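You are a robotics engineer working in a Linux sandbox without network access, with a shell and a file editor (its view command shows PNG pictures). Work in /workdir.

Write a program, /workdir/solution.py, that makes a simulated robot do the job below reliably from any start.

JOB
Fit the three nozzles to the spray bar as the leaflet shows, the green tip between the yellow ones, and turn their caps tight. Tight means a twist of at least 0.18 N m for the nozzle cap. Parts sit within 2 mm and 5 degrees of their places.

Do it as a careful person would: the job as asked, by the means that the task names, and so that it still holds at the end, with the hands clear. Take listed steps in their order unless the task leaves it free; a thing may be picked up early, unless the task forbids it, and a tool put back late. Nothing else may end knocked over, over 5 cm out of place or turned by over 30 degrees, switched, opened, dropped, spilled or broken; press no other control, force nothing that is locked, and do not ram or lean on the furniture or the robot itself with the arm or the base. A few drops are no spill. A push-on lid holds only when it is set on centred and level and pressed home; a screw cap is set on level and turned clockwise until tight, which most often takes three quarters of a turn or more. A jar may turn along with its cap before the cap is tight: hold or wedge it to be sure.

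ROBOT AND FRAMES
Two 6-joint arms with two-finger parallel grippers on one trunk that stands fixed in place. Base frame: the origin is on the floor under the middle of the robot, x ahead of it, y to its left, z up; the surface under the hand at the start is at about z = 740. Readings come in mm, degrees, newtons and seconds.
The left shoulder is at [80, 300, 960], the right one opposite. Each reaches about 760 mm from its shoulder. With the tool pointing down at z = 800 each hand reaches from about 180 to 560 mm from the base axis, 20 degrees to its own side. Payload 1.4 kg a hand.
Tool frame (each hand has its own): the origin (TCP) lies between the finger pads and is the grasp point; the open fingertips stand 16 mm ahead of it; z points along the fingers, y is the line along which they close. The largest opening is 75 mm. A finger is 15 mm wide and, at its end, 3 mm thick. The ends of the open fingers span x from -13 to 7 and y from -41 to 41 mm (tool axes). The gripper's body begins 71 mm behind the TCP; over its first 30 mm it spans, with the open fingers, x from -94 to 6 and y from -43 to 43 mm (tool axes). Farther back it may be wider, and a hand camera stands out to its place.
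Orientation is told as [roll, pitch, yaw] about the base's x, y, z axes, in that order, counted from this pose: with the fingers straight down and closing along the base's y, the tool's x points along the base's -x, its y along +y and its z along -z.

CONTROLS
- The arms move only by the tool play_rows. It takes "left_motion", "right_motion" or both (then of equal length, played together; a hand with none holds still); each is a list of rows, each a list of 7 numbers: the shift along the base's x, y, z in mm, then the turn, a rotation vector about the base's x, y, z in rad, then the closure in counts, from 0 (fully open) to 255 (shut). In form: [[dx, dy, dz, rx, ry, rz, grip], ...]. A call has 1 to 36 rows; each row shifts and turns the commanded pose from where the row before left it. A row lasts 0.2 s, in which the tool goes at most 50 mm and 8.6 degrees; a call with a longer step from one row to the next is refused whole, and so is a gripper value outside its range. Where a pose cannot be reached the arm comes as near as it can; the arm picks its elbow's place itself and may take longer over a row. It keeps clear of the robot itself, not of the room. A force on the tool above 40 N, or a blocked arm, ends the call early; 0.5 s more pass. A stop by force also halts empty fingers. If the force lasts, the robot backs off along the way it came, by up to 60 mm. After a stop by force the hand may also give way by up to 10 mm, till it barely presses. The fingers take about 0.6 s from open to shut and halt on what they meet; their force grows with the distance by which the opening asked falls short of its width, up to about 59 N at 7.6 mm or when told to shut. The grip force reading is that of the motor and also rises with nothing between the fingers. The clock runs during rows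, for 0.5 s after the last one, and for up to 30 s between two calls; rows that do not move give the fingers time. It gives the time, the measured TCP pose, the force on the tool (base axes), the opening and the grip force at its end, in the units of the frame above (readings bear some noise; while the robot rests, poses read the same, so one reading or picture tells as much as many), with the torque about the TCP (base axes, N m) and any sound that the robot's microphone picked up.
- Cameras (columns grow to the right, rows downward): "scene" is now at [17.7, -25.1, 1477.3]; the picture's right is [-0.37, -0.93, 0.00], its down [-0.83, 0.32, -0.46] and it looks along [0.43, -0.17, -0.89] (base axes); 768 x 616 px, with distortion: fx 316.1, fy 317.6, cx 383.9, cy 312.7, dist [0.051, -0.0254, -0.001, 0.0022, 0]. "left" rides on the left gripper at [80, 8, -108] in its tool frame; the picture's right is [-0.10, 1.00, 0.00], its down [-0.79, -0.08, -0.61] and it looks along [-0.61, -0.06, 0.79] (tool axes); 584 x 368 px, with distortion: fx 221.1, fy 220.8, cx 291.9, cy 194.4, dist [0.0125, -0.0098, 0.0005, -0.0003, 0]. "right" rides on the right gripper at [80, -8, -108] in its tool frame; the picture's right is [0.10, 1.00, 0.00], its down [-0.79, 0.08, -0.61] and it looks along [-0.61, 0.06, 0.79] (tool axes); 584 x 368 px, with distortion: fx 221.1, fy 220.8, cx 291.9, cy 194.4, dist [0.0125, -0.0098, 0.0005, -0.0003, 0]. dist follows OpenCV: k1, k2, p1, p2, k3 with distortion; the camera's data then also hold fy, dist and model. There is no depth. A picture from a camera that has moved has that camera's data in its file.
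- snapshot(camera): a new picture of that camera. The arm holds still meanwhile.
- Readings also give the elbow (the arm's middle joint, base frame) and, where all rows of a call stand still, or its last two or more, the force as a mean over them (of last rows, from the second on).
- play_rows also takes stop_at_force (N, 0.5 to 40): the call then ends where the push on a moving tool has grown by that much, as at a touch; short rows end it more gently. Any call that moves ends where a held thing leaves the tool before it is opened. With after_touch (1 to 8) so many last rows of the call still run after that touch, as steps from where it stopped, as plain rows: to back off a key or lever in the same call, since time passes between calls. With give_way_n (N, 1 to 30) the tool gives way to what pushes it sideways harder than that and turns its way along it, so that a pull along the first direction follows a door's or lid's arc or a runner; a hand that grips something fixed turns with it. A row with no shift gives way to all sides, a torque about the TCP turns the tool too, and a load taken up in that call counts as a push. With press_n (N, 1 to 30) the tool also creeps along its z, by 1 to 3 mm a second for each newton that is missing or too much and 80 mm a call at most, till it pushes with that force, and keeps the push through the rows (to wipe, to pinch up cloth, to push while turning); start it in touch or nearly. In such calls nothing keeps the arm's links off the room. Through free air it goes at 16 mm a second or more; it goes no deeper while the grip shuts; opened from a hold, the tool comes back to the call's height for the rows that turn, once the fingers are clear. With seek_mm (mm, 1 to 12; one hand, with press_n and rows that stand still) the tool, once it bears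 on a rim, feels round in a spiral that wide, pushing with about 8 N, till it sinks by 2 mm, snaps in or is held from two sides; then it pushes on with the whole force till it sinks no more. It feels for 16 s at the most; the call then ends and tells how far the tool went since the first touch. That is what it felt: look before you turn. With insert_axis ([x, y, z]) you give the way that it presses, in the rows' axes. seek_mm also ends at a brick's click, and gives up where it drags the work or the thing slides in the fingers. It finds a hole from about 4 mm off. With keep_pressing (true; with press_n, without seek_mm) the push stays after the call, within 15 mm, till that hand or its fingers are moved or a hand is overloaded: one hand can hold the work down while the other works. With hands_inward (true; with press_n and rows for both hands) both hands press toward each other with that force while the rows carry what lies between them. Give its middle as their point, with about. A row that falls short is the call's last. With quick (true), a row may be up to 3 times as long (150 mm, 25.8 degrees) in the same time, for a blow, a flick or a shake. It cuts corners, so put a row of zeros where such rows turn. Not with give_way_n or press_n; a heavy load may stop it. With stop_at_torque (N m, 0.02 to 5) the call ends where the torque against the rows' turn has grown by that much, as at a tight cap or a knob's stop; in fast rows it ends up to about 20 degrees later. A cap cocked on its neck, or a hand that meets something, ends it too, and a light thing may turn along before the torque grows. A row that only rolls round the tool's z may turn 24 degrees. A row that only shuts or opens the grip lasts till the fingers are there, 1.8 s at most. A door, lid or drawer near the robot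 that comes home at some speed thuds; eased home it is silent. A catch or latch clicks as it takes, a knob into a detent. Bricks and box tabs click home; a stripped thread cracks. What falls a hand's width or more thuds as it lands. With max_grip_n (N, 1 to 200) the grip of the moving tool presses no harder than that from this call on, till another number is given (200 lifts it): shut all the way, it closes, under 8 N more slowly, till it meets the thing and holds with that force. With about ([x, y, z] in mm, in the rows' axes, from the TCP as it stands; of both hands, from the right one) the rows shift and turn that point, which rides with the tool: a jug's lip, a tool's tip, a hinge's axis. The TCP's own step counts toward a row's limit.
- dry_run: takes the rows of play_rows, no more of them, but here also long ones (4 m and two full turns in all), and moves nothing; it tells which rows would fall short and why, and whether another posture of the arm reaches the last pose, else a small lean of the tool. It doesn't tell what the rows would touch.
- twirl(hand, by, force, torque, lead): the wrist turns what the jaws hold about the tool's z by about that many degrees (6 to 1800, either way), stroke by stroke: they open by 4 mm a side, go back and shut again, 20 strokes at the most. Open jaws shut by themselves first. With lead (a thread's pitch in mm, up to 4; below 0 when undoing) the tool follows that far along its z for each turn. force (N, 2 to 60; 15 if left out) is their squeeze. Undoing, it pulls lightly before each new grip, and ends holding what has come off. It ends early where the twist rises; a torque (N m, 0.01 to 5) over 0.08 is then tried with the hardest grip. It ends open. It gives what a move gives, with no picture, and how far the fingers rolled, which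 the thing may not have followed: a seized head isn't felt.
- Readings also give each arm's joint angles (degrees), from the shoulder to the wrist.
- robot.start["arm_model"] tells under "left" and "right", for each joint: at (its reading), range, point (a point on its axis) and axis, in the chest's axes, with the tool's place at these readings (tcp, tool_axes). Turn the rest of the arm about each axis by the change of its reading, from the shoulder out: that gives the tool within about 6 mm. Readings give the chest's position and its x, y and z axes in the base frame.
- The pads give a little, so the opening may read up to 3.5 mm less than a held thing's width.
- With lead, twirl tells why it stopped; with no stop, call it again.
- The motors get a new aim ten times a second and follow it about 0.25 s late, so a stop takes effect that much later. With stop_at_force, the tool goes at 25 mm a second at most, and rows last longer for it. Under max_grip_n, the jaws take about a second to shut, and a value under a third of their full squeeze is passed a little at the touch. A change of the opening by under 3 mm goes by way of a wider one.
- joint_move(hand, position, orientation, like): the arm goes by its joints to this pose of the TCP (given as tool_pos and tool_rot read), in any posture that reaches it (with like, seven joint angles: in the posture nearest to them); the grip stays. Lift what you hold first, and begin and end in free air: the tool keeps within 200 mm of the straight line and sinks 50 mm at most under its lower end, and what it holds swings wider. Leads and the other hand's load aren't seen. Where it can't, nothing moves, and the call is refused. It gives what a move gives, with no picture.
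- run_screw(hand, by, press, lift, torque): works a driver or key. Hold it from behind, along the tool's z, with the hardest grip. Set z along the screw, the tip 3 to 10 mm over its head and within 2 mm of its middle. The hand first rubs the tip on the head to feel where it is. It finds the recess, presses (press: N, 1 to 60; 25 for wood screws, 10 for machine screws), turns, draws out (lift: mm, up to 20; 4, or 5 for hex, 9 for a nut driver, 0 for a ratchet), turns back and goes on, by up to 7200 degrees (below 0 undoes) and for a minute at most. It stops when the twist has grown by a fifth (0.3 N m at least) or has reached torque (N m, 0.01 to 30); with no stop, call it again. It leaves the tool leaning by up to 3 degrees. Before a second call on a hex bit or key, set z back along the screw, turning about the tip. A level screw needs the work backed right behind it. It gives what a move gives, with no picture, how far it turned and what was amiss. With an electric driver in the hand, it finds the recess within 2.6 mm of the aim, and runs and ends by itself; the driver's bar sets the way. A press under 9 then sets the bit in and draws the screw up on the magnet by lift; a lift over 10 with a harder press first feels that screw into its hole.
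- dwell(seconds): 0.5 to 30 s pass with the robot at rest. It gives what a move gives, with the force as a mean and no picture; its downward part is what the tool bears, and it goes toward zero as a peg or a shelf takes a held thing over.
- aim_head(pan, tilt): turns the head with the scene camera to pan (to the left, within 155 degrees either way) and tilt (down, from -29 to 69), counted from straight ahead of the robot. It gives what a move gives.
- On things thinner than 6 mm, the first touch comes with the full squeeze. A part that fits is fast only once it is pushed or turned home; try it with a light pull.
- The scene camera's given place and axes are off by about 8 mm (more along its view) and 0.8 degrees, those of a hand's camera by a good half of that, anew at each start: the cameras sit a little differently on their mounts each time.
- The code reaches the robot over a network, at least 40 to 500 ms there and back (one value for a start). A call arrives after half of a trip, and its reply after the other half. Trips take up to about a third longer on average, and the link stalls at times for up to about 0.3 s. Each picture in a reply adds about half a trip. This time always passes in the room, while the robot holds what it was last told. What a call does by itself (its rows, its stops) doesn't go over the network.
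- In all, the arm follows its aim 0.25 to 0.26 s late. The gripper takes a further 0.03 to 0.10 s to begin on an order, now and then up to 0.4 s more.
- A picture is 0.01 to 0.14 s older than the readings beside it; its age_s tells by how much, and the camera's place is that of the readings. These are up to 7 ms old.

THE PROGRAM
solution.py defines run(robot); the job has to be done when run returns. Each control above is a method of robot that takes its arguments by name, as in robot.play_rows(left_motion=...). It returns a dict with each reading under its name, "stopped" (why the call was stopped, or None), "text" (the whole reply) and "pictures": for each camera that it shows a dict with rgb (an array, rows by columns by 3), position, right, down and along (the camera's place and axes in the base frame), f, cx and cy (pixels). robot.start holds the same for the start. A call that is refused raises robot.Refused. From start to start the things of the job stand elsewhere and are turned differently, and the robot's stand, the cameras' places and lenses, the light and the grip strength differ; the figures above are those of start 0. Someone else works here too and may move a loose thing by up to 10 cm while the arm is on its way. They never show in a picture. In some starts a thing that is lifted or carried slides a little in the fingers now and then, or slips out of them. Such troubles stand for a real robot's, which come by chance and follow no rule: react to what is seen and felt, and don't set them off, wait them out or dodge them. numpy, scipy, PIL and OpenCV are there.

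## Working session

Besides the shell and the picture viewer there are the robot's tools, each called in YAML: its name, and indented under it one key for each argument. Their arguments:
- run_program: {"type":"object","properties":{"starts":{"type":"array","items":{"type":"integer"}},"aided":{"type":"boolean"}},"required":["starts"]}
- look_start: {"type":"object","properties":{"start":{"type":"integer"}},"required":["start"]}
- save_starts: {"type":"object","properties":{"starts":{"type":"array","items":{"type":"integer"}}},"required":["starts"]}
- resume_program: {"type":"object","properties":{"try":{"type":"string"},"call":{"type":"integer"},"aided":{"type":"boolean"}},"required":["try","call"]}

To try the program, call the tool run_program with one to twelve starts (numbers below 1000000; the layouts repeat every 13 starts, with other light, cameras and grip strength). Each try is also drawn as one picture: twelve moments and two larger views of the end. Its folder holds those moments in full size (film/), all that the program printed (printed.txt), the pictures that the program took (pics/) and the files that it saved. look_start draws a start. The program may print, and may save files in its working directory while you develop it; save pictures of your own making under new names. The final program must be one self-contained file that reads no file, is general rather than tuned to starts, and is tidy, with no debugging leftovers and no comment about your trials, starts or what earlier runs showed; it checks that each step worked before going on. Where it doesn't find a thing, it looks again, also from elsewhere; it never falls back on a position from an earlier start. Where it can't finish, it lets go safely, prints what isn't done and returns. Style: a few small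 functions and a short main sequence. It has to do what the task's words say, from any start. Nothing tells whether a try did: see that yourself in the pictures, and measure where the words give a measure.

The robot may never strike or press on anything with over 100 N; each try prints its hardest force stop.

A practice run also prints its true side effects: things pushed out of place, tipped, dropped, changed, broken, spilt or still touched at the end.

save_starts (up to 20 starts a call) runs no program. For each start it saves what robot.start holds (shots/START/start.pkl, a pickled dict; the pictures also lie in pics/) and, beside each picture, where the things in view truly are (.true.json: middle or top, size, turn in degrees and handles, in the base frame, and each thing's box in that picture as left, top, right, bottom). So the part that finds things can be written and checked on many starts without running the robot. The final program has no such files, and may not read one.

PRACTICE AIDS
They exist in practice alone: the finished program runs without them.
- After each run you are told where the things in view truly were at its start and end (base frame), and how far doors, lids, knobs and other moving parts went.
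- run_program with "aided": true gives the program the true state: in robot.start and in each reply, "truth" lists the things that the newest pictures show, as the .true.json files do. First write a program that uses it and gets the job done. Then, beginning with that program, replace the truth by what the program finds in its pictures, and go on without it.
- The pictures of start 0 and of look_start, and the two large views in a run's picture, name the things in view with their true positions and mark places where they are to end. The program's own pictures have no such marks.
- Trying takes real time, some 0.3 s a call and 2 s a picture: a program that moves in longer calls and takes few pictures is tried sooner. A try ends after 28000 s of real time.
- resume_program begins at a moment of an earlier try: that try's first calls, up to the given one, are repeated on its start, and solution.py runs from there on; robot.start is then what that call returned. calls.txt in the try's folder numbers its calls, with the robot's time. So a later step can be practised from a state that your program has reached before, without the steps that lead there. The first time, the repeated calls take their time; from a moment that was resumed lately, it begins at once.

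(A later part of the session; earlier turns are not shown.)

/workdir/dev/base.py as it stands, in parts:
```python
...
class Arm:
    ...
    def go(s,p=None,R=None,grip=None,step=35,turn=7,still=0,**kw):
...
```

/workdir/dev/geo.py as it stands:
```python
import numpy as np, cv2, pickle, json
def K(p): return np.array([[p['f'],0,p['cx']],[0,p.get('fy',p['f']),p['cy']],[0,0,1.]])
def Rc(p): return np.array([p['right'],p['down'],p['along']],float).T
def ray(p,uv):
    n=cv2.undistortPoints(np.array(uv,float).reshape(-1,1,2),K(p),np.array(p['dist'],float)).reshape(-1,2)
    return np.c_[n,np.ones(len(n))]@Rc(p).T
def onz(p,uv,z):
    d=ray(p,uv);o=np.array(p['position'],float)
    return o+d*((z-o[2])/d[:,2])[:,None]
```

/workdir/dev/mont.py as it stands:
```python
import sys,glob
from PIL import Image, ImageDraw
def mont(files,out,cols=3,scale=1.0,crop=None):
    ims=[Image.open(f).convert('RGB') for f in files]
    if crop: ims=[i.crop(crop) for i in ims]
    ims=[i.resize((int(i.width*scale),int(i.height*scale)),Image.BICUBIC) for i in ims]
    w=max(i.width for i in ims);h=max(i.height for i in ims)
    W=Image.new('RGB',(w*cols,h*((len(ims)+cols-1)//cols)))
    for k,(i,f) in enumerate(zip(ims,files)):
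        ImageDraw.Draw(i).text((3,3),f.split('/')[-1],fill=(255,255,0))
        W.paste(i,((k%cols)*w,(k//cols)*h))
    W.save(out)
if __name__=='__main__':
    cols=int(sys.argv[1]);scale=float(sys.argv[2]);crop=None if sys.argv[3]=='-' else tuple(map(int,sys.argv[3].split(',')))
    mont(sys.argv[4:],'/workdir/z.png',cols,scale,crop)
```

View /workdir/z.png

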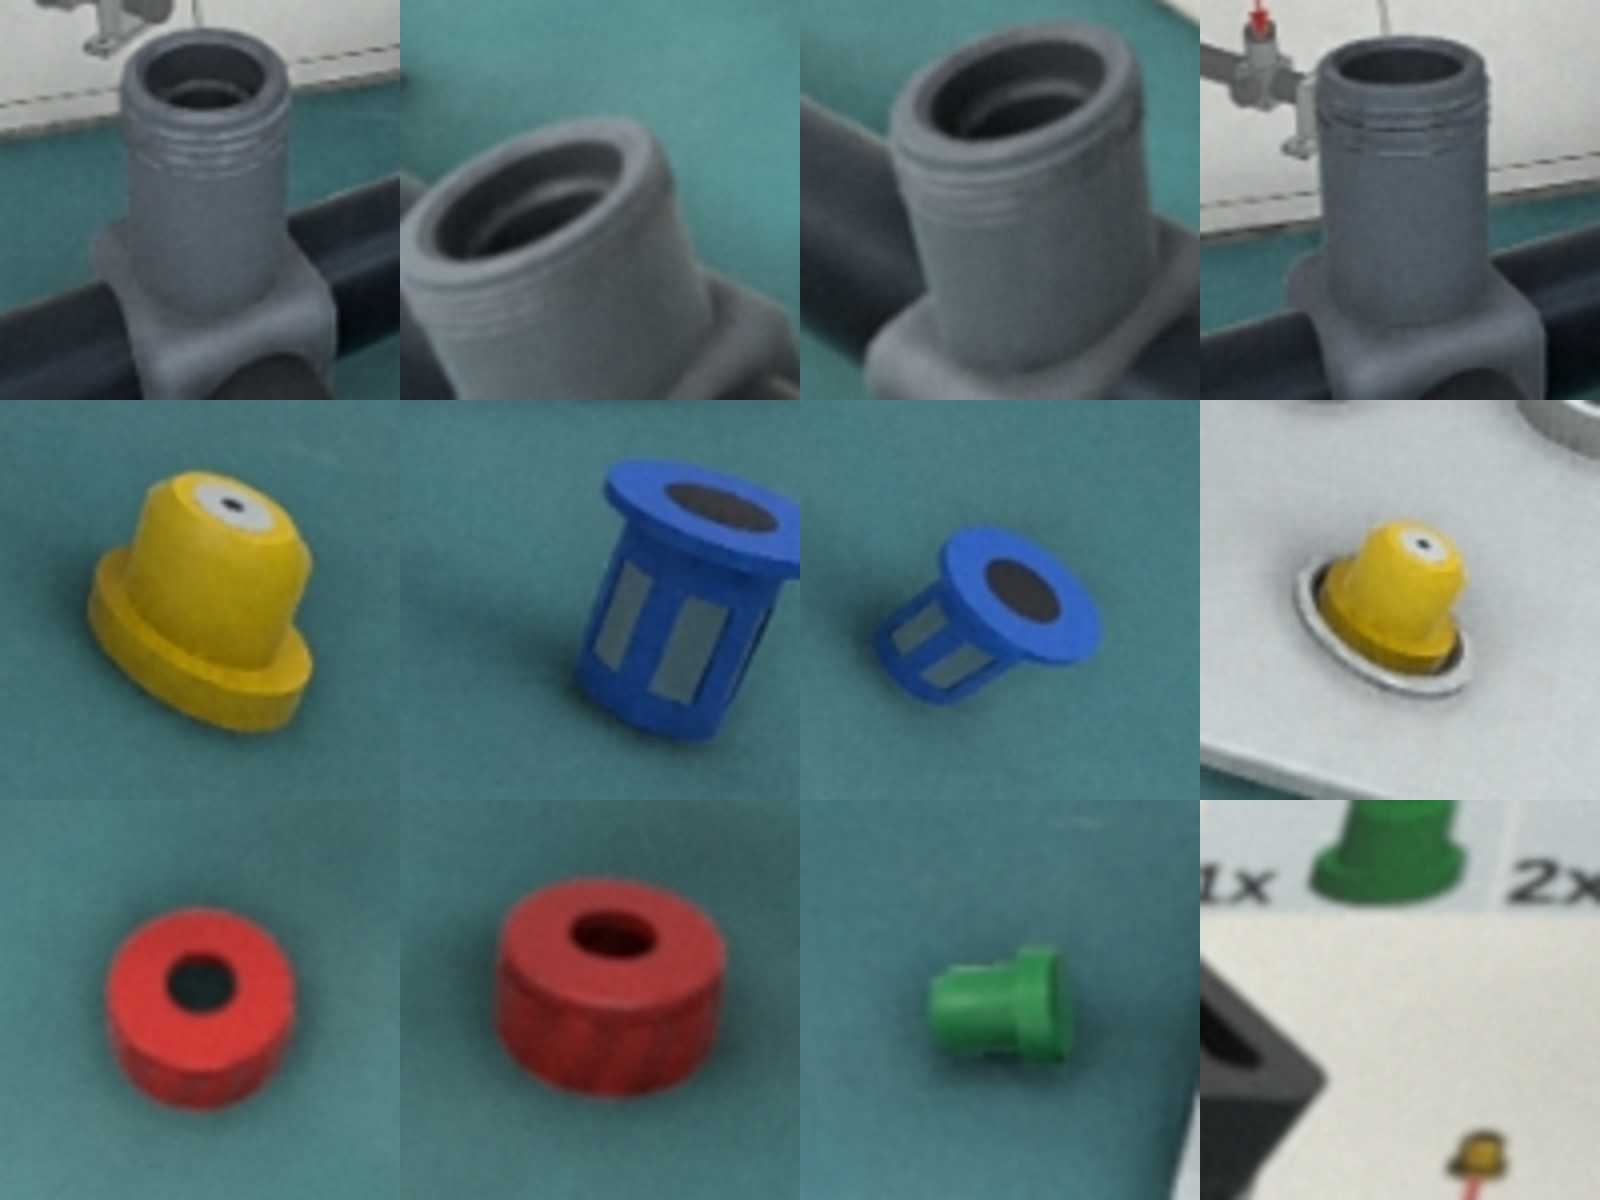

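```bash
cd /workdir; cat > dev/kin.py <<'E'
import numpy as np
from scipy.spatial.transform import Rotation as Rot
DOWN=np.diag([-1.,1,-1])
def rotm(v):
    a=np.linalg.norm(v)
    if a<1e-12: return np.eye(3)
    x,y,z=v/a;K=np.array([[0,-z,y],[z,0,-x],[-y,x,0]])
    return np.eye(3)+np.sin(a)*K+(1-np.cos(a))*K@K
def rotv(R): return Rot.from_matrix(R).as_rotvec()
def orient(yaw,tilt,roll=0):
    return Rot.from_euler('xyz',[roll,-tilt,yaw],degrees=True).as_matrix()@DOWN
J=[0,1,3,4,5,6]
class Kin:
    def __init__(s,start,h):
        m=start['arm_model'][h];c=np.array(start['chest position'])
        s.at=np.array(m['at'])[J];s.rng=np.array(m['range'])[J]
        s.pt=np.array(m['point'])[J]+c;s.ax=np.array(m['axis'])[J];s.ax/=np.linalg.norm(s.ax,axis=1)[:,None]
        s.p0=np.array(m['tcp'])+c;s.R0=Rot.from_matrix(np.array(m['tool_axes']).T).as_matrix()
    def fk(s,q,jac=False):
        R=np.eye(3);t=np.zeros(3);A=[];P=[]
        for i in range(6):
            A.append(R@s.ax[i]);P.append(R@s.pt[i]+t)
            Ri=rotm(s.ax[i]*np.radians(q[i]-s.at[i]))
            t=t+R@(s.pt[i]-Ri@s.pt[i]);R=R@Ri
        p=R@s.p0+t
        if not jac: return p,R@s.R0
        A=np.array(A);P=np.array(P)
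        return p,R@s.R0,np.r_[np.cross(A,p-P).T,A.T]*np.pi/180,A,P
    def ik(s,p,R,q=None,n=40):
        q=np.array([0,35,90,20,90,0.]) if q is None else np.array(q,float)
        for _ in range(n):
            a,B,Jm,_,_=s.fk(q,True)
            e=np.r_[p-a,200*rotv(R@B.T)];Jm=Jm*np.r_[1,1,1,200,200,200][:,None]
            if np.linalg.norm(e)<0.01:break
            d=np.linalg.solve(Jm.T@Jm+0.02*np.eye(6),Jm.T@e)
            q=np.clip(q+d*min(1,25/np.abs(d).max()),s.rng[:,0],s.rng[:,1])
        return q,np.linalg.norm(e)
E
cd dev; python3 -c "
from kin import *
import pickle
np.set_printoptions(precision=2,suppress=True,linewidth=160)
S=[pickle.load(open(f'../shots/{i}/start.pkl','rb')) for i in range(13)]
for h in ['left','right']:
  k=Kin(S[0],h)
  for s in S[:5]:
    p,R=k.fk(np.array(s['arm_model'][h]['at'])[J]); print(h,p-s[h+'_tool_pos'],end=' ')
  print()
k=Kin(S[10],'left')
print(k.fk([9.7,23.3,131.5,-8.6,95.2,8.2])[0], [437-.2,244.7,785-2.1])
print(k.fk([21.5, 43.9, 76.4, 28.8, 89.6, -0.4])[0],[553.1,105.1,849])
for z in [760,825]:
  for d in [450,500,540,580,620,660,690]:
    print(z,d,end=': ')
    for t in range(-30,75,10):
      ok=[y for y in range(-130,131,10) if (lambda r:r[1]<0.5 and r[0][2]>20)(k.ik(np.array([60+d,300,z]),orient(y,t),[0,45,70,20,90,np.clip(y,-100,100)]))]
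      print(t,(min(ok),max(ok),len(ok)) if ok else '-',end=' ')
    print()
"
```

```text
left [ 0.  -0.  -0.1] left [ 0.05 -0.16 -0.32] left [ 0.23 -0.09 -0.16] left [ 0.05 -0.15 -0.25] left [-0.07  0.07 -0.09] 
right [ 0.3 -0.2  0. ] right [ 0.59 -0.05 -0.15] right [ 0.35 -0.07 -0.13] right [ 0.4   0.08 -0.02] right [ 0.39  0.01 -0.14] 
[436.38 244.54 782.73] [436.8, 244.7, 782.9]
[553.15 104.7  849.79] [553.1, 105.1, 849]
760 450: -30 (-120, 120, 12) -20 (-120, 120, 14) -10 (-120, 120, 24) 0 (-120, 120, 25) 10 (-110, 110, 23) 20 (-110, 110, 23) 30 (-100, 100, 21) 40 (-100, 100, 21) 50 (-90, 90, 19) 60 (-80, 80, 17) 70 (-80, 80, 17) 
760 500: -30 (-120, 120, 8) -20 (-120, 120, 8) -10 (-120, 120, 10) 0 (-120, 120, 16) 10 (-110, 110, 23) 20 (-110, 110, 23) 30 (-100, 100, 21) 40 (-90, 90, 19) 50 (-90, 90, 19) 60 (-80, 80, 17) 70 (-80, 80, 17) 
760 540: -30 (-120, 120, 6) -20 (-120, 120, 6) -10 (-120, 120, 6) 0 (-120, 120, 4) 10 - 20 (-70, 70, 15) 30 (-80, 80, 17) 40 (-80, 80, 17) 50 (-80, 80, 17) 60 (-70, 70, 15) 70 (-70, 70, 15) 
760 580: -30 (-120, 120, 2) -20 (-120, 120, 2) -10 - 0 - 10 - 20 - 30 (-50, 50, 11) 40 (-60, 60, 13) 50 (-60, 60, 13) 60 (-70, 70, 15) 70 (-70, 70, 15) 
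760 620: -30 - -20 - -10 - 0 - 10 - 20 - 30 - 40 (-40, 40, 9) 50 (-50, 50, 11) 60 (-60, 60, 13) 70 (-60, 60, 13) 
760 660: -30 - -20 - -10 - 0 - 10 - 20 - 30 - 40 - 50 (-30, 30, 7) 60 (-40, 40, 9) 70 (-50, 50, 11) 
760 690: -30 - -20 - -10 - 0 - 10 - 20 - 30 - 40 - 50 (0, 0, 1) 60 (-30, 30, 7) 70 (-40, 40, 9) 
825 450: -30 (-120, 120, 10) -20 (-120, 120, 12) -10 (-120, 120, 18) 0 (-120, 120, 25) 10 (-110, 110, 23) 20 (-110, 110, 23) 30 (-100, 100, 21) 40 (-100, 100, 21) 50 (-90, 90, 19) 60 (-80, 80, 17) 70 (-80, 80, 17) 
825 500: -30 (-120, 120, 8) -20 (-120, 120, 8) -10 (-120, 120, 10) 0 (-120, 120, 14) 10 (-110, 110, 23) 20 (-110, 110, 23) 30 (-90, 90, 19) 40 (-90, 90, 19) 50 (-80, 80, 17) 60 (-80, 80, 17) 70 (-80, 80, 17) 
825 540: -30 (-120, 120, 4) -20 (-120, 120, 4) -10 (-120, 120, 4) 0 (-120, 120, 2) 10 - 20 (-60, 60, 13) 30 (-70, 70, 15) 40 (-70, 70, 15) 50 (-70, 70, 15) 60 (-70, 70, 15) 70 (-70, 70, 15) 
825 580: -30 (-120, 120, 2) -20 (-120, 120, 2) -10 - 0 - 10 - 20 - 30 (-40, 40, 9) 40 (-60, 60, 13) 50 (-60, 60, 13) 60 (-60, 60, 13) 70 (-70, 70, 15) 
825 620: -30 - -20 - -10 - 0 - 10 - 20 - 30 - 40 (-40, 40, 9) 50 (-50, 50, 11) 60 (-60, 60, 13) 70 (-60, 60, 13) 
825 660: -30 - -20 - -10 - 0 - 10 - 20 - 30 - 40 - 50 (-30, 30, 7) 60 (-40, 40, 9) 70 (-50, 50, 11) 
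825 690: -30 - -20 - -10 - 0 - 10 - 20 - 30 - 40 - 50 - 60 (-30, 30, 7) 70 (-40, 40, 9) 
```

```bash
cd /workdir; cat > dev/log.py <<'E'
import pickle, numpy as np
class Logged:
    """records every call with its arguments and reply"""
    def __init__(s,robot):
        s._r=robot;s.start=robot.start;s.Refused=robot.Refused;s._f=open('log.pkl','wb');s._n=0
        pickle.dump(('start',{},dict(robot.start)),s._f)
    def note(s,tag,**kw):
        pickle.dump(('note',dict(tag=tag,**kw),{}),s._f);s._f.flush()
    def __getattr__(s,name):
        f=getattr(s._r,name)
        def call(**kw):
            r=f(**kw);s._n+=1
            pickle.dump((name,kw,dict(r,n=s._n)),s._f);s._f.flush()
            return r
        return call
def load(path):
    out=[]
    with open(path,'rb') as f:
        while True:
            try: out.append(pickle.load(f))
            except EOFError: return out
E
cat > solution.py <<'E'
import sys;sys.path.insert(0,'/workdir/dev')
from base import *
from kin import *
from log import Logged
def run(robot):
    robot=Logged(robot)
    L=Arm(robot,'left');Rr=Arm(robot,'right');k=Kin(robot.start,'left')
    L.go([480,170,900],orient(-20,20))
    L.go([540,110,860],orient(-22,35))
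    q0,_=k.ik(L.p,L.R)
    for j in range(6):
        seq=list(np.arange(1,9)*.3)+list(2.4-np.arange(1,17)*.3)+list(-2.4+np.arange(1,9)*.3)
        for i,d in enumerate(seq):
            q=q0.copy();q[j]+=d
            p,R=k.fk(q);robot.note('step',j=j,q=q)
            L.go(p,R)
            if i%2==1: robot.snapshot(camera='left')
    robot.note('views')
    L.go([400,50,850],orient(0,35))
    Rr.go([350,-250,950],orient(40,30))
    Rr.go([350,-130,850],orient(85,45));robot.snapshot(camera='right');robot.snapshot(camera='left')
    L.go(grip=200,still=3);robot.snapshot(camera='right');robot.snapshot(camera='left')
    L.go(grip=255,still=3);robot.snapshot(camera='right');robot.snapshot(camera='left')
    Rr.go([400,-60,830],orient(85,45));robot.snapshot(camera='right');robot.snapshot(camera='scene')
E
```

```text
(no output)
```

run_program:
  starts: [10]

```text
start 10: the program ran to its end; ended at 197 s after 304 calls; force stops 0; side effects: none; picture: runs/004_start10/film.png
truly, at the start (base frame, mm): blue strainer middle [437.0, 244.0, 753.0], turned 50.0 degrees; yellow nozzle tip middle [493.0, 358.0, 757.0], turned -92.0 degrees; blue strainer middle [468.0, 72.0, 753.0], turned 12.0 degrees; green nozzle tip middle [519.0, 463.0, 747.0], turned -36.0 degrees; blue strainer middle [501.0, 130.0, 753.0], turned 17.0 degrees; yellow nozzle tip middle [375.0, 170.0, 749.0], turned 60.0 degrees; nozzle cap middle [417.0, -171.0, 748.0], turned 51.0 degrees; nozzle cap middle [465.0, -353.0, 748.0], turned 67.0 degrees; nozzle cap middle [637.0, -306.0, 748.0], turned 26.0 degrees; nozzle parts holder middle [525.0, 357.0, 749.0], turned -92.0 degrees
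truly, at the end (base frame, mm): blue strainer middle [437.0, 244.0, 753.0], turned 50.0 degrees; yellow nozzle tip middle [493.0, 358.0, 757.0], turned -92.0 degrees; blue strainer middle [468.0, 72.0, 753.0], turned 12.0 degrees; blue strainer middle [501.0, 130.0, 753.0], turned 17.0 degrees; yellow nozzle tip middle [375.0, 170.0, 749.0], turned 60.0 degrees; nozzle cap middle [417.0, -171.0, 748.0], turned 51.0 degrees; nozzle cap middle [465.0, -353.0, 748.0], turned 67.0 degrees; nozzle cap middle [637.0, -306.0, 748.0], turned 26.0 degrees; spray bar leaflet middle [717.0, -19.0, 873.0], turned -101.0 degrees; nozzle parts holder middle [525.0, 357.0, 749.0], turned -92.0 degrees
9.7, -2.0] None []
left cmd [540.7 111.7 860. ] err [-0.4 -0.6  1.6] [-0.3  0.   0.4] F [-0.1, 0.6, 0.0] [-0.05, -0.01, 0.03] w 75.0 q [21.6, 36.7, 0.0, 87.6, 20.7, 89.7, -2.3] None []
left cmd [540.6 111.5 860. ] err [-0.2 -0.4  1.6] [-0.2 -0.1  0.2] F [-1.2, 1.3, 0.1] [-0.03, 0.02, 0.01] w 75.0 q [21.6, 36.7, 0.0, 87.6, 20.7, 89.7, -2.3] None []
left cmd [540.5 111.3 860. ] err [-0.1  0.   1.7] [-0.  -0.1 -0.1] F [-0.4, -0.4, 0.1] [0.02, 0.03, -0.01] w 75.0 q [21.5, 36.7, 0.0, 87.6, 20.7, 89.7, -2.2] None []
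left cmd [540.4 111.1 860. ] err [-0.   0.1  1.6] [ 0.1 -0.2 -0.1] F [0.5, 0.2, 0.9] [-0.02, 0.02, -0.05] w 75.0 q [21.6, 36.7, 0.0, 87.6, 20.7, 89.8, -2.0] None []
left cmd [540.4 110.9 860. ] err [-0.1  0.2  1.6] [ 0.2 -0.2 -0.3] F [0.3, -0.4, 0.7] [0.01, -0.01, -0.04] w 75.0 q [21.5, 36.7, 0.0, 87.6, 20.7, 89.8, -2.0] None []
left cmd [540.3 110.6 860. ] err [ 0.1 -0.2  1.7] [ 0.1 -0.3 -0.3] F [3.5, -1.0, 1.8] [0.08, 0.08, -0.05] w 75.0 q [21.6, 36.6, 0.0, 87.7, 20.5, 89.7, -1.7] None []
left cmd [540.2 110.4 860. ] err [-0.9  0.1  0.7] [ 0.3 -0.  -0.4] F [-5.5, 3.5, -1.0] [-0.03, -0.05, -0.06] w 75.0 q [21.6, 36.7, 0.0, 87.6, 20.8, 89.8, -1.4] None []
left cmd [540.1 110.2 860. ] err [-0.5  0.1  1.1] [ 0.2 -0.1 -0.5] F [1.7, -0.3, 0.3] [0.04, 0.03, -0.05] w 75.0 q [21.6, 36.6, 0.0, 87.6, 20.7, 89.7, -1.2] None []
left cmd [540. 110. 860.] err [-0.2  0.8  1.1] [ 0.2 -0.1 -0.3] F [2.0, -0.1, 0.8] [0.0, 0.02, -0.04] w 75.0 q [21.5, 36.6, 0.0, 87.6, 20.7, 89.7, -0.8] None []
left cmd [400.  50. 850.] err [ 2.8 -1.2 -2.9] [-0.3  0.1 -0.4] F [3.0, -2.2, -1.8] [-0.06, 0.03, -0.08] w 75.0 q [41.4, 23.7, 0.0, 110.6, 17.8, 111.8, 35.6] None []
right cmd [ 350. -250.  950.] err [ 1.  -3.2  0.8] [-0.5  0.3 -0.4] F [3.8, -1.9, 1.4] [-0.1, 0.09, -0.02] w 75.0 q [4.3, -9.3, 0.0, 121.4, 43.1, 73.6, -31.7] None []
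right cmd [ 350. -130.  850.] err [-2.3 -4.2 -0.5] [-0.4  0.6 -0.6] F [-5.1, -0.7, 0.4] [-0.06, 0.01, -0.05] w 75.0 q [16.1, 9.9, 0.0, 130.7, 19.7, 49.2, -60.6] None []
left cmd [400.  50. 850.] err [ 1.  -0.2 -3.7] [ 0.   0.4 -0.2] F [2.1, -2.2, -0.8] [0.01, 0.04, -0.03] w 16.3 q [41.5, 23.6, 0.0, 110.6, 18.3, 112.0, 35.8] None []
left cmd [400.  50. 850.] err [ 0.1  0.4 -4.2] [ 0.1  0.4 -0.2] F [2.8, -2.5, -0.5] [-0.02, 0.03, 0.03] w 0.0 q [41.5, 23.6, 0.0, 110.8, 18.3, 112.0, 35.8] None []
right cmd [400. -60. 830.] err [-3.3 -3.2  1.9] [0.3 0.3 0.1] F [-4.8, -2.3, 1.2] [0.01, -0.01, 0.08] w 75.0 q [24.4, 24.5, 0.0, 116.7, 12.6, 51.6, -51.3] None []
```

```bash
cd /workdir/dev; python3 -c "import matplotlib; print(matplotlib.__version__)"; cat > an1.py <<'E'
from kin import *;from log import load;from base import pose_of
import cv2
np.set_printoptions(precision=2,suppress=True,linewidth=200)
L=load('../runs/004_start10/log.pkl');k=Kin(L[0][2],'left')
rows=[];q=None
for n,a,r in L:
    if n=='note':
        if a['tag']=='views':break
        q=a['q'];j=a['j']
    elif n=='play_rows' and q is not None:
        qm=np.array(r['left_joint angles'])[J];rows.append((j,q,qm,r['left_tool_pos'],r['left_contact_force']))
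for j in range(6):
    R=[x for x in rows if x[0]==j]
    print('joint',j);print(' cmd',np.array([x[1][j] for x in R]));print(' err',np.array([x[2][j]-x[1][j] for x in R]).round(1))
    print(' others err mean',np.mean([x[2]-x[1] for x in R],0),'std',np.std([x[2]-x[1] for x in R],0))
E
python3 an1.py; cd ..; python3 dev/mont.py 3 1 - $(ls runs/004_start10/pics/*.png | tail -8)
```

```text
joint 0
 cmd [21.83 22.13 22.43 22.73 23.03 23.33 23.63 23.93 23.63 23.33 23.03 22.73 22.43 22.13 21.83 21.53 21.23 20.93 20.63 20.33 20.03 19.73 19.43 19.13 19.43 19.73 20.03 20.33 20.63 20.93 21.23 21.53]
 err [-0.1 -0.2 -0.3 -0.1 -0.3 -0.3 -0.2 -0.3 -0.  -0.   0.3  0.3  0.2  0.3  0.3  0.3  0.2  0.3  0.3  0.3  0.4  0.3  0.3  0.3  0.1 -0.1 -0.3 -0.3 -0.3 -0.3 -0.3 -0.3]
 others err mean [-0.01 -0.64 -0.06  0.19  0.09  0.01] std [0.26 0.09 0.06 0.07 0.1  0.04]
joint 1
 cmd [37.23 37.53 37.83 38.13 38.43 38.73 39.03 39.33 39.03 38.73 38.43 38.13 37.83 37.53 37.23 36.93 36.63 36.33 36.03 35.73 35.43 35.13 34.83 34.53 34.83 35.13 35.43 35.73 36.03 36.33 36.63 36.93]
 err [-0.8 -0.8 -0.9 -0.7 -1.  -0.5 -0.9 -0.8 -0.4 -0.2  0.1  0.4  0.7  1.   0.7  1.   1.1  0.9  0.9  0.7  0.8  1.1  0.7  1.   0.6  0.3  0.1 -0.2 -0.5 -0.8 -0.8 -1. ]
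 others err mean [-0.15  0.03  0.18 -0.05  0.13  0.05] std [0.06 0.75 0.03 0.08 0.05 0.05]
joint 2
 cmd [87.83 88.13 88.43 88.73 89.03 89.33 89.63 89.93 89.63 89.33 89.03 88.73 88.43 88.13 87.83 87.53 87.23 86.93 86.63 86.33 86.03 85.73 85.43 85.13 85.43 85.73 86.03 86.33 86.63 86.93 87.23 87.53]
 err [-0.1 -0.4 -0.4 -0.  -0.2 -0.3 -0.3 -0.3 -0.   0.2  0.5  0.2  0.4  0.5  0.3  0.3  0.5  0.5  0.7  0.6  0.5  0.6  0.8  0.4  0.2 -0.1 -0.2 -0.3  0.2 -0.1 -0.1 -0.1]
 others err mean [-0.07 -0.47  0.11  0.08  0.13 -0.01] std [0.06 0.1  0.35 0.12 0.06 0.02]
joint 3
 cmd [20.86 21.16 21.46 21.76 22.06 22.36 22.66 22.96 22.66 22.36 22.06 21.76 21.46 21.16 20.86 20.56 20.26 19.96 19.66 19.36 19.06 18.76 18.46 18.16 18.46 18.76 19.06 19.36 19.66 19.96 20.26 20.56]
 err [ 0.2 -0.2 -0.5  0.  -0.3 -0.1 -0.4  0.   0.3  0.3  0.6  0.6  0.7  0.7  0.9  0.2  0.6  0.7  0.8 -0.1  0.2  0.6  0.5  0.6  0.4  0.  -0.2 -0.6 -0.3 -0.6 -0.5 -0.8]
 others err mean [-0.04 -0.35  0.06  0.18  0.13 -0.  ] std [0.05 0.04 0.08 0.47 0.05 0.03]
joint 4
 cmd [90.03 90.33 90.63 90.93 91.23 91.53 91.83 92.13 91.83 91.53 91.23 90.93 90.63 90.33 90.03 89.73 89.43 89.13 88.83 88.53 88.23 87.93 87.63 87.33 87.63 87.93 88.23 88.53 88.83 89.13 89.43 89.73]
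 err [-0.1 -0.3 -0.1 -0.4 -0.1 -0.4 -0.  -0.3 -0.   0.2  0.5  0.4  0.7  0.6  0.6  0.5  0.8  0.7  0.7  0.6  0.6  0.5  0.4  0.8  0.5  0.2 -0.1 -0.3 -0.2 -0.6 -0.6 -0.2]
 others err mean [-0.01 -0.33  0.13 -0.27  0.14  0.  ] std [0.07 0.   0.05 0.16 0.43 0.04]
joint 5
 cmd [-0.09  0.21  0.51  0.81  1.11  1.41  1.71  2.01  1.71  1.41  1.11  0.81  0.51  0.21 -0.09 -0.39 -0.69 -0.99 -1.29 -1.59 -1.89 -2.19 -2.49 -2.79 -2.49 -2.19 -1.89 -1.59 -1.29 -0.99 -0.69 -0.39]
 err [-0.2 -0.3 -0.4 -0.5 -0.2 -0.3 -0.4 -0.5 -0.   0.2  0.5  0.4  0.4  0.3  0.2  0.6  0.6  0.5  0.6  0.6  0.5  0.5  0.5  0.5  0.2 -0.  -0.1 -0.4 -0.4 -0.4 -0.5 -0.4]
 others err mean [-0.01 -0.28  0.1   0.1  -0.06  0.05] std [0.06 0.05 0.04 0.09 0.09 0.41]Traceback (most recent call last):
  File "<string>", line 1, in <module>
    import matplotlib; print(matplotlib.__version__)
    ^^^^^^^^^^^^^^^^^
ModuleNotFoundError: No module named 'matplotlib'
```

View /workdir/z.png

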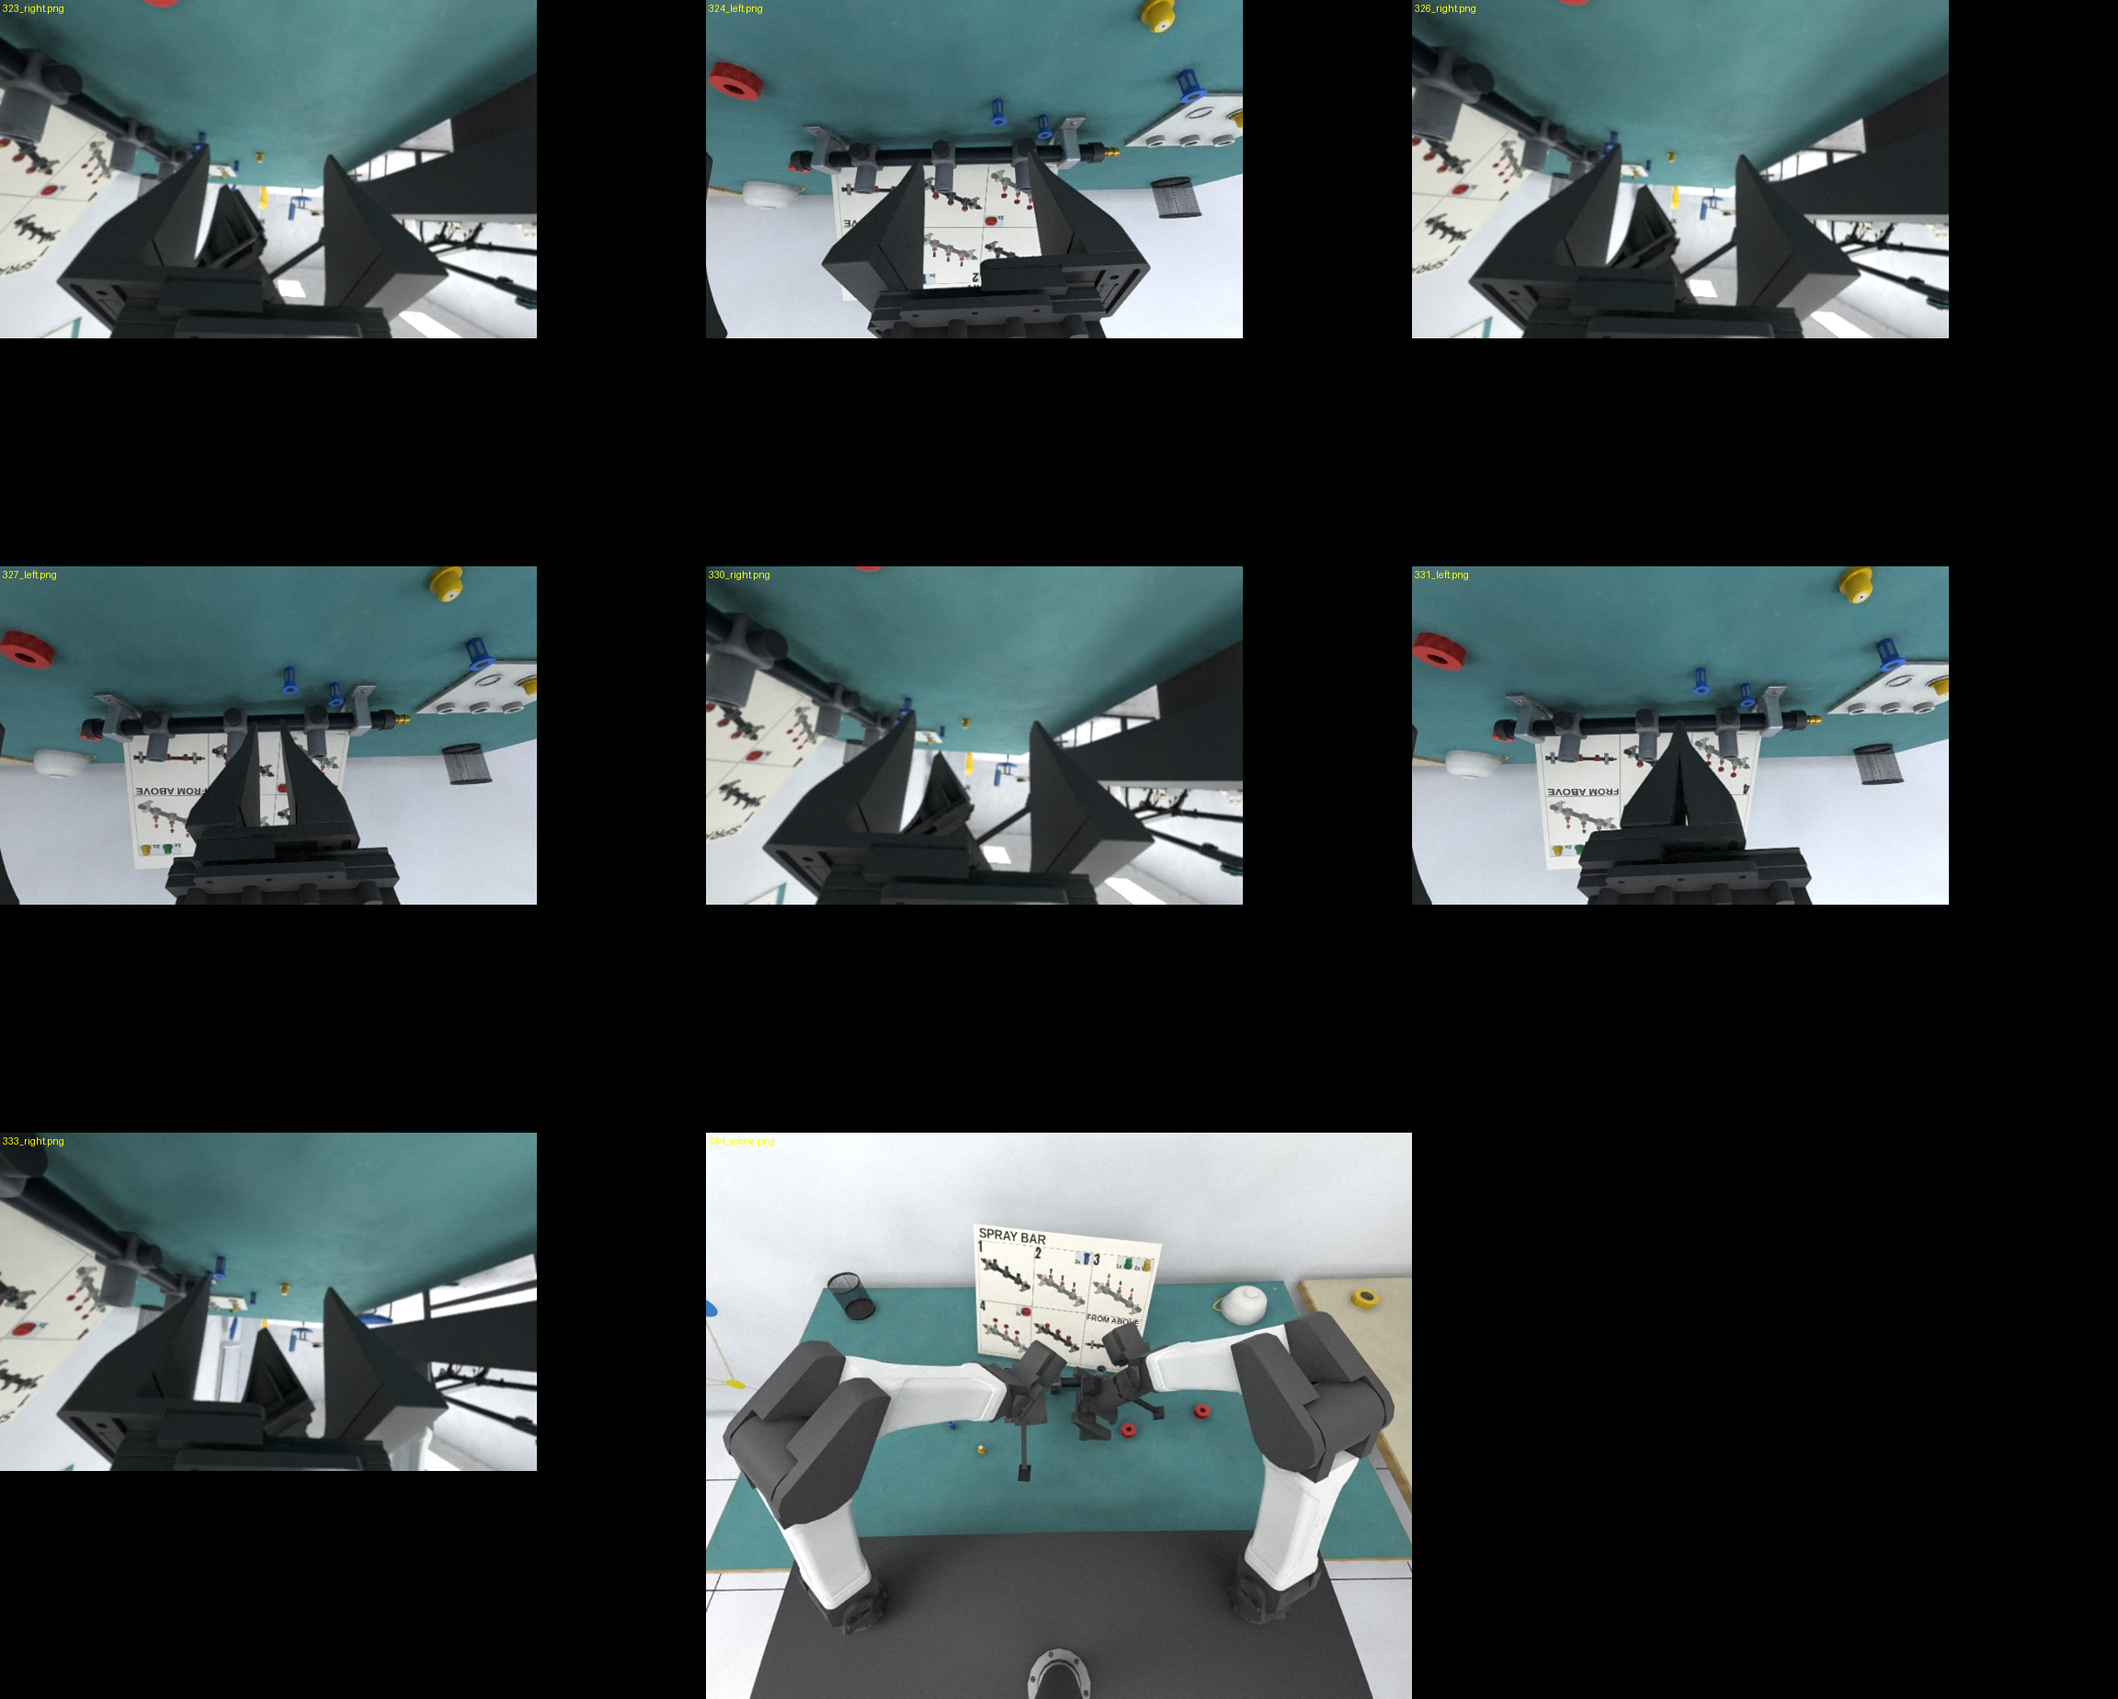

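```bash
cd /workdir/dev; cat > an2.py <<'E'
from kin import *;from log import load;from base import pose_of;from geo import *
import cv2
np.set_printoptions(precision=2,suppress=True,linewidth=220)
L=load('../runs/004_start10/log.pkl');k=Kin(L[0][2],'left')
S=[];q=None
for n,a,r in L:
    if n=='note':
        if a['tag']=='views':break
        q=a['q'];j=a['j']
    elif n=='play_rows': last=r
    elif n=='snapshot': S.append((j,q,last,r['pictures']['left']))
ref=S[15][3];g0=cv2.cvtColor(ref['rgb'],cv2.COLOR_RGB2GRAY)
cv2.imwrite('../z.png',ref['rgb'][...,::-1])
# socket template
def track(g,box):
    x0,y0,x1,y1=box;T=g0[y0:y1,x0:x1].astype(np.float32)
    m=cv2.matchTemplate(g.astype(np.float32),T,cv2.TM_CCOEFF_NORMED);y,x=np.unravel_index(m.argmax(),m.shape)
    W=np.array([[1,0,x],[0,1,y]],np.float32)
    _,W=cv2.findTransformECC(T,g.astype(np.float32),W,cv2.MOTION_AFFINE,(3,50,1e-5),None,3)
    return W@np.array([(x1-x0)/2,(y1-y0)/2,1])
box=(258,85,322,150);c0=np.array([(box[0]+box[2])/2,(box[1]+box[3])/2])
X=onz(ref,[c0],800)[0];print(X)
def proj(p,X):
    return cv2.projectPoints(((X-p['position'])@Rc(p)).reshape(1,3),np.zeros(3),np.zeros(3),K(p),np.array(p['dist']))[0].ravel()
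for j in range(6):
    T=[s for s in S if s[0]==j]
    o=np.array([track(cv2.cvtColor(s[3]['rgb'],cv2.COLOR_RGB2GRAY),box) for s in T])-c0
    pr=np.array([proj(s[3],X) for s in T])-c0
    print('joint',j);
    for a in (0,1): print('  seen',o[:,a].round(1),'\n  diff',(o-pr)[:,a].round(1))
E
python3 an2.py
```

```text
[560.24 107.67 800.  ]
joint 0
  seen [ 11.1  20.8  26.7  36.5  36.1  32.   21.4  12.2   3.3  -4.1 -13.4 -21.5 -21.3 -16.1  -8.1  -0. ] 
  diff [ 1.7  3.7  4.9  7.2  9.9 10.2  7.7  5.6  4.3  3.4  1.9  0.6 -2.4 -2.2 -1.1 -0. ]
  seen [-3.3 -3.9 -4.5 -4.7 -4.4 -3.8 -2.6 -1.6 -0.8 -0.3  0.5  1.3  1.2  0.9  0.4  0. ] 
  diff [ 0.5  0.5  0.7  0.8  0.2  0.2  0.1 -0.2 -0.1 -0.8 -0.6 -0.8 -0.7 -0.3 -0.3 -0. ]
joint 1
  seen [1.1 2.2 4.7 5.3 5.5 5.7 6.  4.8 3.8 3.  3.  2.6 2.7 2.8 2.9 3.3] 
  diff [-0.5 -0.   1.4  1.6  1.5  2.   1.8  1.3  0.8  0.8  1.3  1.4  1.1  1.1  1.5  1.4]
  seen [  5.7  14.   24.5  30.3  30.1  30.4  29.2  19.9  12.8   2.2  -0.6  -8.8 -10.4  -9.9  -9.7  -5.5] 
  diff [-0.2 -0.4  1.4  1.8  1.8  2.   2.4  1.   1.   1.   0.9  0.9  0.4  0.1  0.1 -0.1]
joint 2
  seen [3.5 4.8 5.4 7.3 7.3 5.8 5.6 4.6 4.4 4.2 3.9 4.9 3.5 3.7 4.5 4.7] 
  diff [0.8 0.8 0.5 1.8 2.3 1.1 0.8 0.9 0.9 2.1 1.7 4.  3.  1.6 2.7 2.5]
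  seen [ -0.8  12.6  16.5  23.7  24.2  17.5  14.7   6.5   0.7  -5.4 -12.2 -23.1 -22.2 -17.   -7.   -0.2] 
  diff [-0.1 -0.3 -0.4  0.7  0.6 -0.1  0.2  0.1  0.5  0.3  0.5 -0.9 -0.3  0.5 -0.  -0.3]
joint 3
  seen [4.9 5.5 5.8 6.2 6.  5.9 5.7 5.3 5.3 4.9 5.  4.8 4.8 5.  5.2 5.4] 
  diff [1.9 0.7 2.2 0.8 0.8 0.5 2.2 1.7 1.2 1.9 2.3 2.1 2.7 2.3 1.8 1.9]
  seen [ 4.  11.  13.6 17.9 15.7 13.4 10.6  4.4  3.5 -5.1 -5.3 -8.7 -8.7 -7.6 -3.9 -1.1] 
  diff [-0.2  0.  -0.5  0.1 -0.2  0.3 -0.1  0.5  0.2 -0.1  0.   0.5  0.4  0.3  0.5  0.2]
joint 4
  seen [ 5.5  2.4 -0.5 -4.4 -4.4 -2.4 -0.6  3.4  5.4  9.1 13.2 15.2 15.2 15.  13.4  8.2] 
  diff [2.9 2.6 2.9 2.2 1.4 1.7 1.2 1.3 1.2 1.7 2.3 1.7 2.8 3.3 3.5 2.9]
  seen [-1.   0.5  2.2  2.6  2.7  2.6  2.5  2.5  2.5  2.3  2.1  2.2  2.3  3.3  3.4  3.7] 
  diff [-0.1 -0.4 -0.2 -0.5 -0.4 -0.1 -0.1  0.1  0.3  0.6  0.6  0.4  0.3  0.6  0.4 -0.1]
joint 5
  seen [ 8.5  9.3 10.8 11.9 12.3 10.8  9.   8.2  7.   5.9  4.9  3.8  3.8  4.2  5.3  6.3] 
  diff [2.1 2.4 3.4 3.6 4.2 3.3 2.7 2.9 2.7 2.4 1.9 1.3 1.5 1.7 1.4 1.9]
  seen [3.3 3.6 4.6 4.7 4.7 4.6 4.7 4.7 4.6 4.6 4.6 4.6 4.6 4.6 5.8 5.2] 
  diff [ 0.6  0.4  0.3 -0.2 -0.1  0.   0.1 -0.2  0.3  0.   0.3  0.4  0.2  0.5 -0.2  0. ]
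```

View /workdir/z.png

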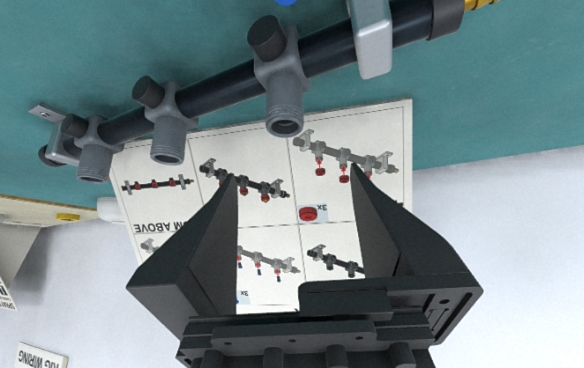

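```bash
cd /workdir; cat > solution.py <<'E'
import sys;sys.path.insert(0,'/workdir/dev')
from base import *
from kin import *
from log import Logged
from geo import *
def run(robot):
    robot=Logged(robot)
    A={h:Arm(robot,h) for h in ('left','right')}
    K_={h:Kin(robot.start,h) for h in A}
    park={'left':[250,480,990],'right':[250,-480,990]}
    for h in A:A[h].go(park[h],orient(0,0))
    robot.aim_head(pan=0,tilt=55)
    r=robot.snapshot(camera='scene');T=r['truth']
    p=r['pictures']['scene']
    # rough bar position from the dark pipe
    xs=np.arange(480,620,2.);ys=np.arange(-500,400,2.)
    G=np.stack(np.meshgrid(xs,ys,[775.],indexing='ij'),-1).reshape(-1,3)
    uv=cv2.projectPoints((G-p['position'])@Rc(p),np.zeros(3),np.zeros(3),K(p),np.array(p['dist']))[0].reshape(len(xs),len(ys),2).astype(np.float32)
    im=cv2.remap(p['rgb'][...,1].astype(np.float32),uv[...,0],uv[...,1],cv2.INTER_LINEAR)
    s=cv2.blur(im,(190,9),borderType=cv2.BORDER_REPLICATE);i,j=np.unravel_index(s.argmin(),s.shape)
    bar=np.array([xs[i],ys[j],810]);print('bar',bar);robot.note('bar',bar=bar)
    rng=np.random.default_rng(1)
    for h,sg in (('left',1),('right',-1)):
        a=A[h];k=K_[h];n=0
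        for _ in range(400):
            tgt=bar+[0,110*rng.integers(-1,2),0]
            az=np.degrees(np.arctan2(tgt[1]-300*sg,tgt[0]-60))
            R=orient(az+rng.uniform(-45,45),rng.uniform(0,45))
            d=R@np.array([-0.61,0,0.79]);d[2]=0;d/=np.linalg.norm(d)
            P=tgt-d*rng.uniform(0,70)+[0,0,rng.uniform(50,100)]
            q,e=k.ik(P,R)
            if e>0.1 or q[2]<35 or abs(q[3])>80 or abs(q[5])>105: continue
            body=[P+R@np.array(v) for v in [(-94,43,-71),(-94,-43,-71),(-60,80,-60),(-60,-80,-60)]]
            if max(b[0]-0.35*(b[2]-740) for b in body)>bar[0]+10: continue
            a.go(P,R,still=1);robot.snapshot(camera=h);n+=1
            if n==10:break
        a.go([400,sg*250,930],orient(0,10))
        for t in T:
            c=np.array(t['centre'])
            if 'holder' in t['name'] or 'leaflet' in t['name'] or (c[1]>-100)!=(sg>0) or c[0]>bar[0]-60 and abs(c[1]-bar[1])<260: continue
            az=np.degrees(np.arctan2(c[1]-300*sg,c[0]-60))
            for tilt in (10,35):
                R=orient(az,tilt);P=np.r_[c[:2],805];q,e=k.ik(P,R)
                if e>0.1 or q[2]<30: continue
                a.go(a.p*[1,1,0]+[0,0,880]);a.go(P+[0,0,75],R);a.go(P,still=1);robot.snapshot(camera=h)
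        a.go(a.p*[1,1,0]+[0,0,900])
        a.go(park[h],orient(0,0))
        a.go([300,sg*350,900],orient(0,-20))
        for g in (0,100,200,255,0):
            a.go(grip=g,still=3);robot.snapshot(camera=h)
        a.go(park[h],orient(0,0))
E
cat > dev/quiet.txt <<'E'
E
sed -i 's/^        print(s.h,.cmd.,/        if s.last["stopped"]: print(s.h,"cmd",/' dev/base.py; python3 -c "
from PIL import Image
import numpy as np
np.set_printoptions(linewidth=200)
a=np.array(Image.open('runs/003_start10/pics/026_right.png'));print(a[140,268:282].T)
a=np.array(Image.open('runs/003_start10/pics/022_left.png'));print(a[60,66:82].T)
print(a[260,228:244].T)
"
```

```text
[[ 62  63  60  62  79 112 150 179 197 201 202 203 204 203]
 [ 95  92  89  82  76  69  65  59  59  57  56  57  57  57]
 [ 95  94  89  82  76  69  64  59  57  54  52  52  53  53]]
[[ 62  61  60  59  58  63  80 123 146 149 150 158 160 161 161 165]
 [101 100  99  99  99  97 100 123 134 131 130 136 137 138 139 142]
 [107 106 103 103  99  91  76  69  50  28  17  19  17  15  15  17]]
[[ 41  40  41  42  44  43  44  43  50  94 100 102  92  90  89  84]
 [ 46  46  48  47  47  49  48  47  47  75  59  49  39  39  42  47]
 [ 48  48  50  50  50  50  51  48  48  75  59  50  40  39  40  46]]
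```

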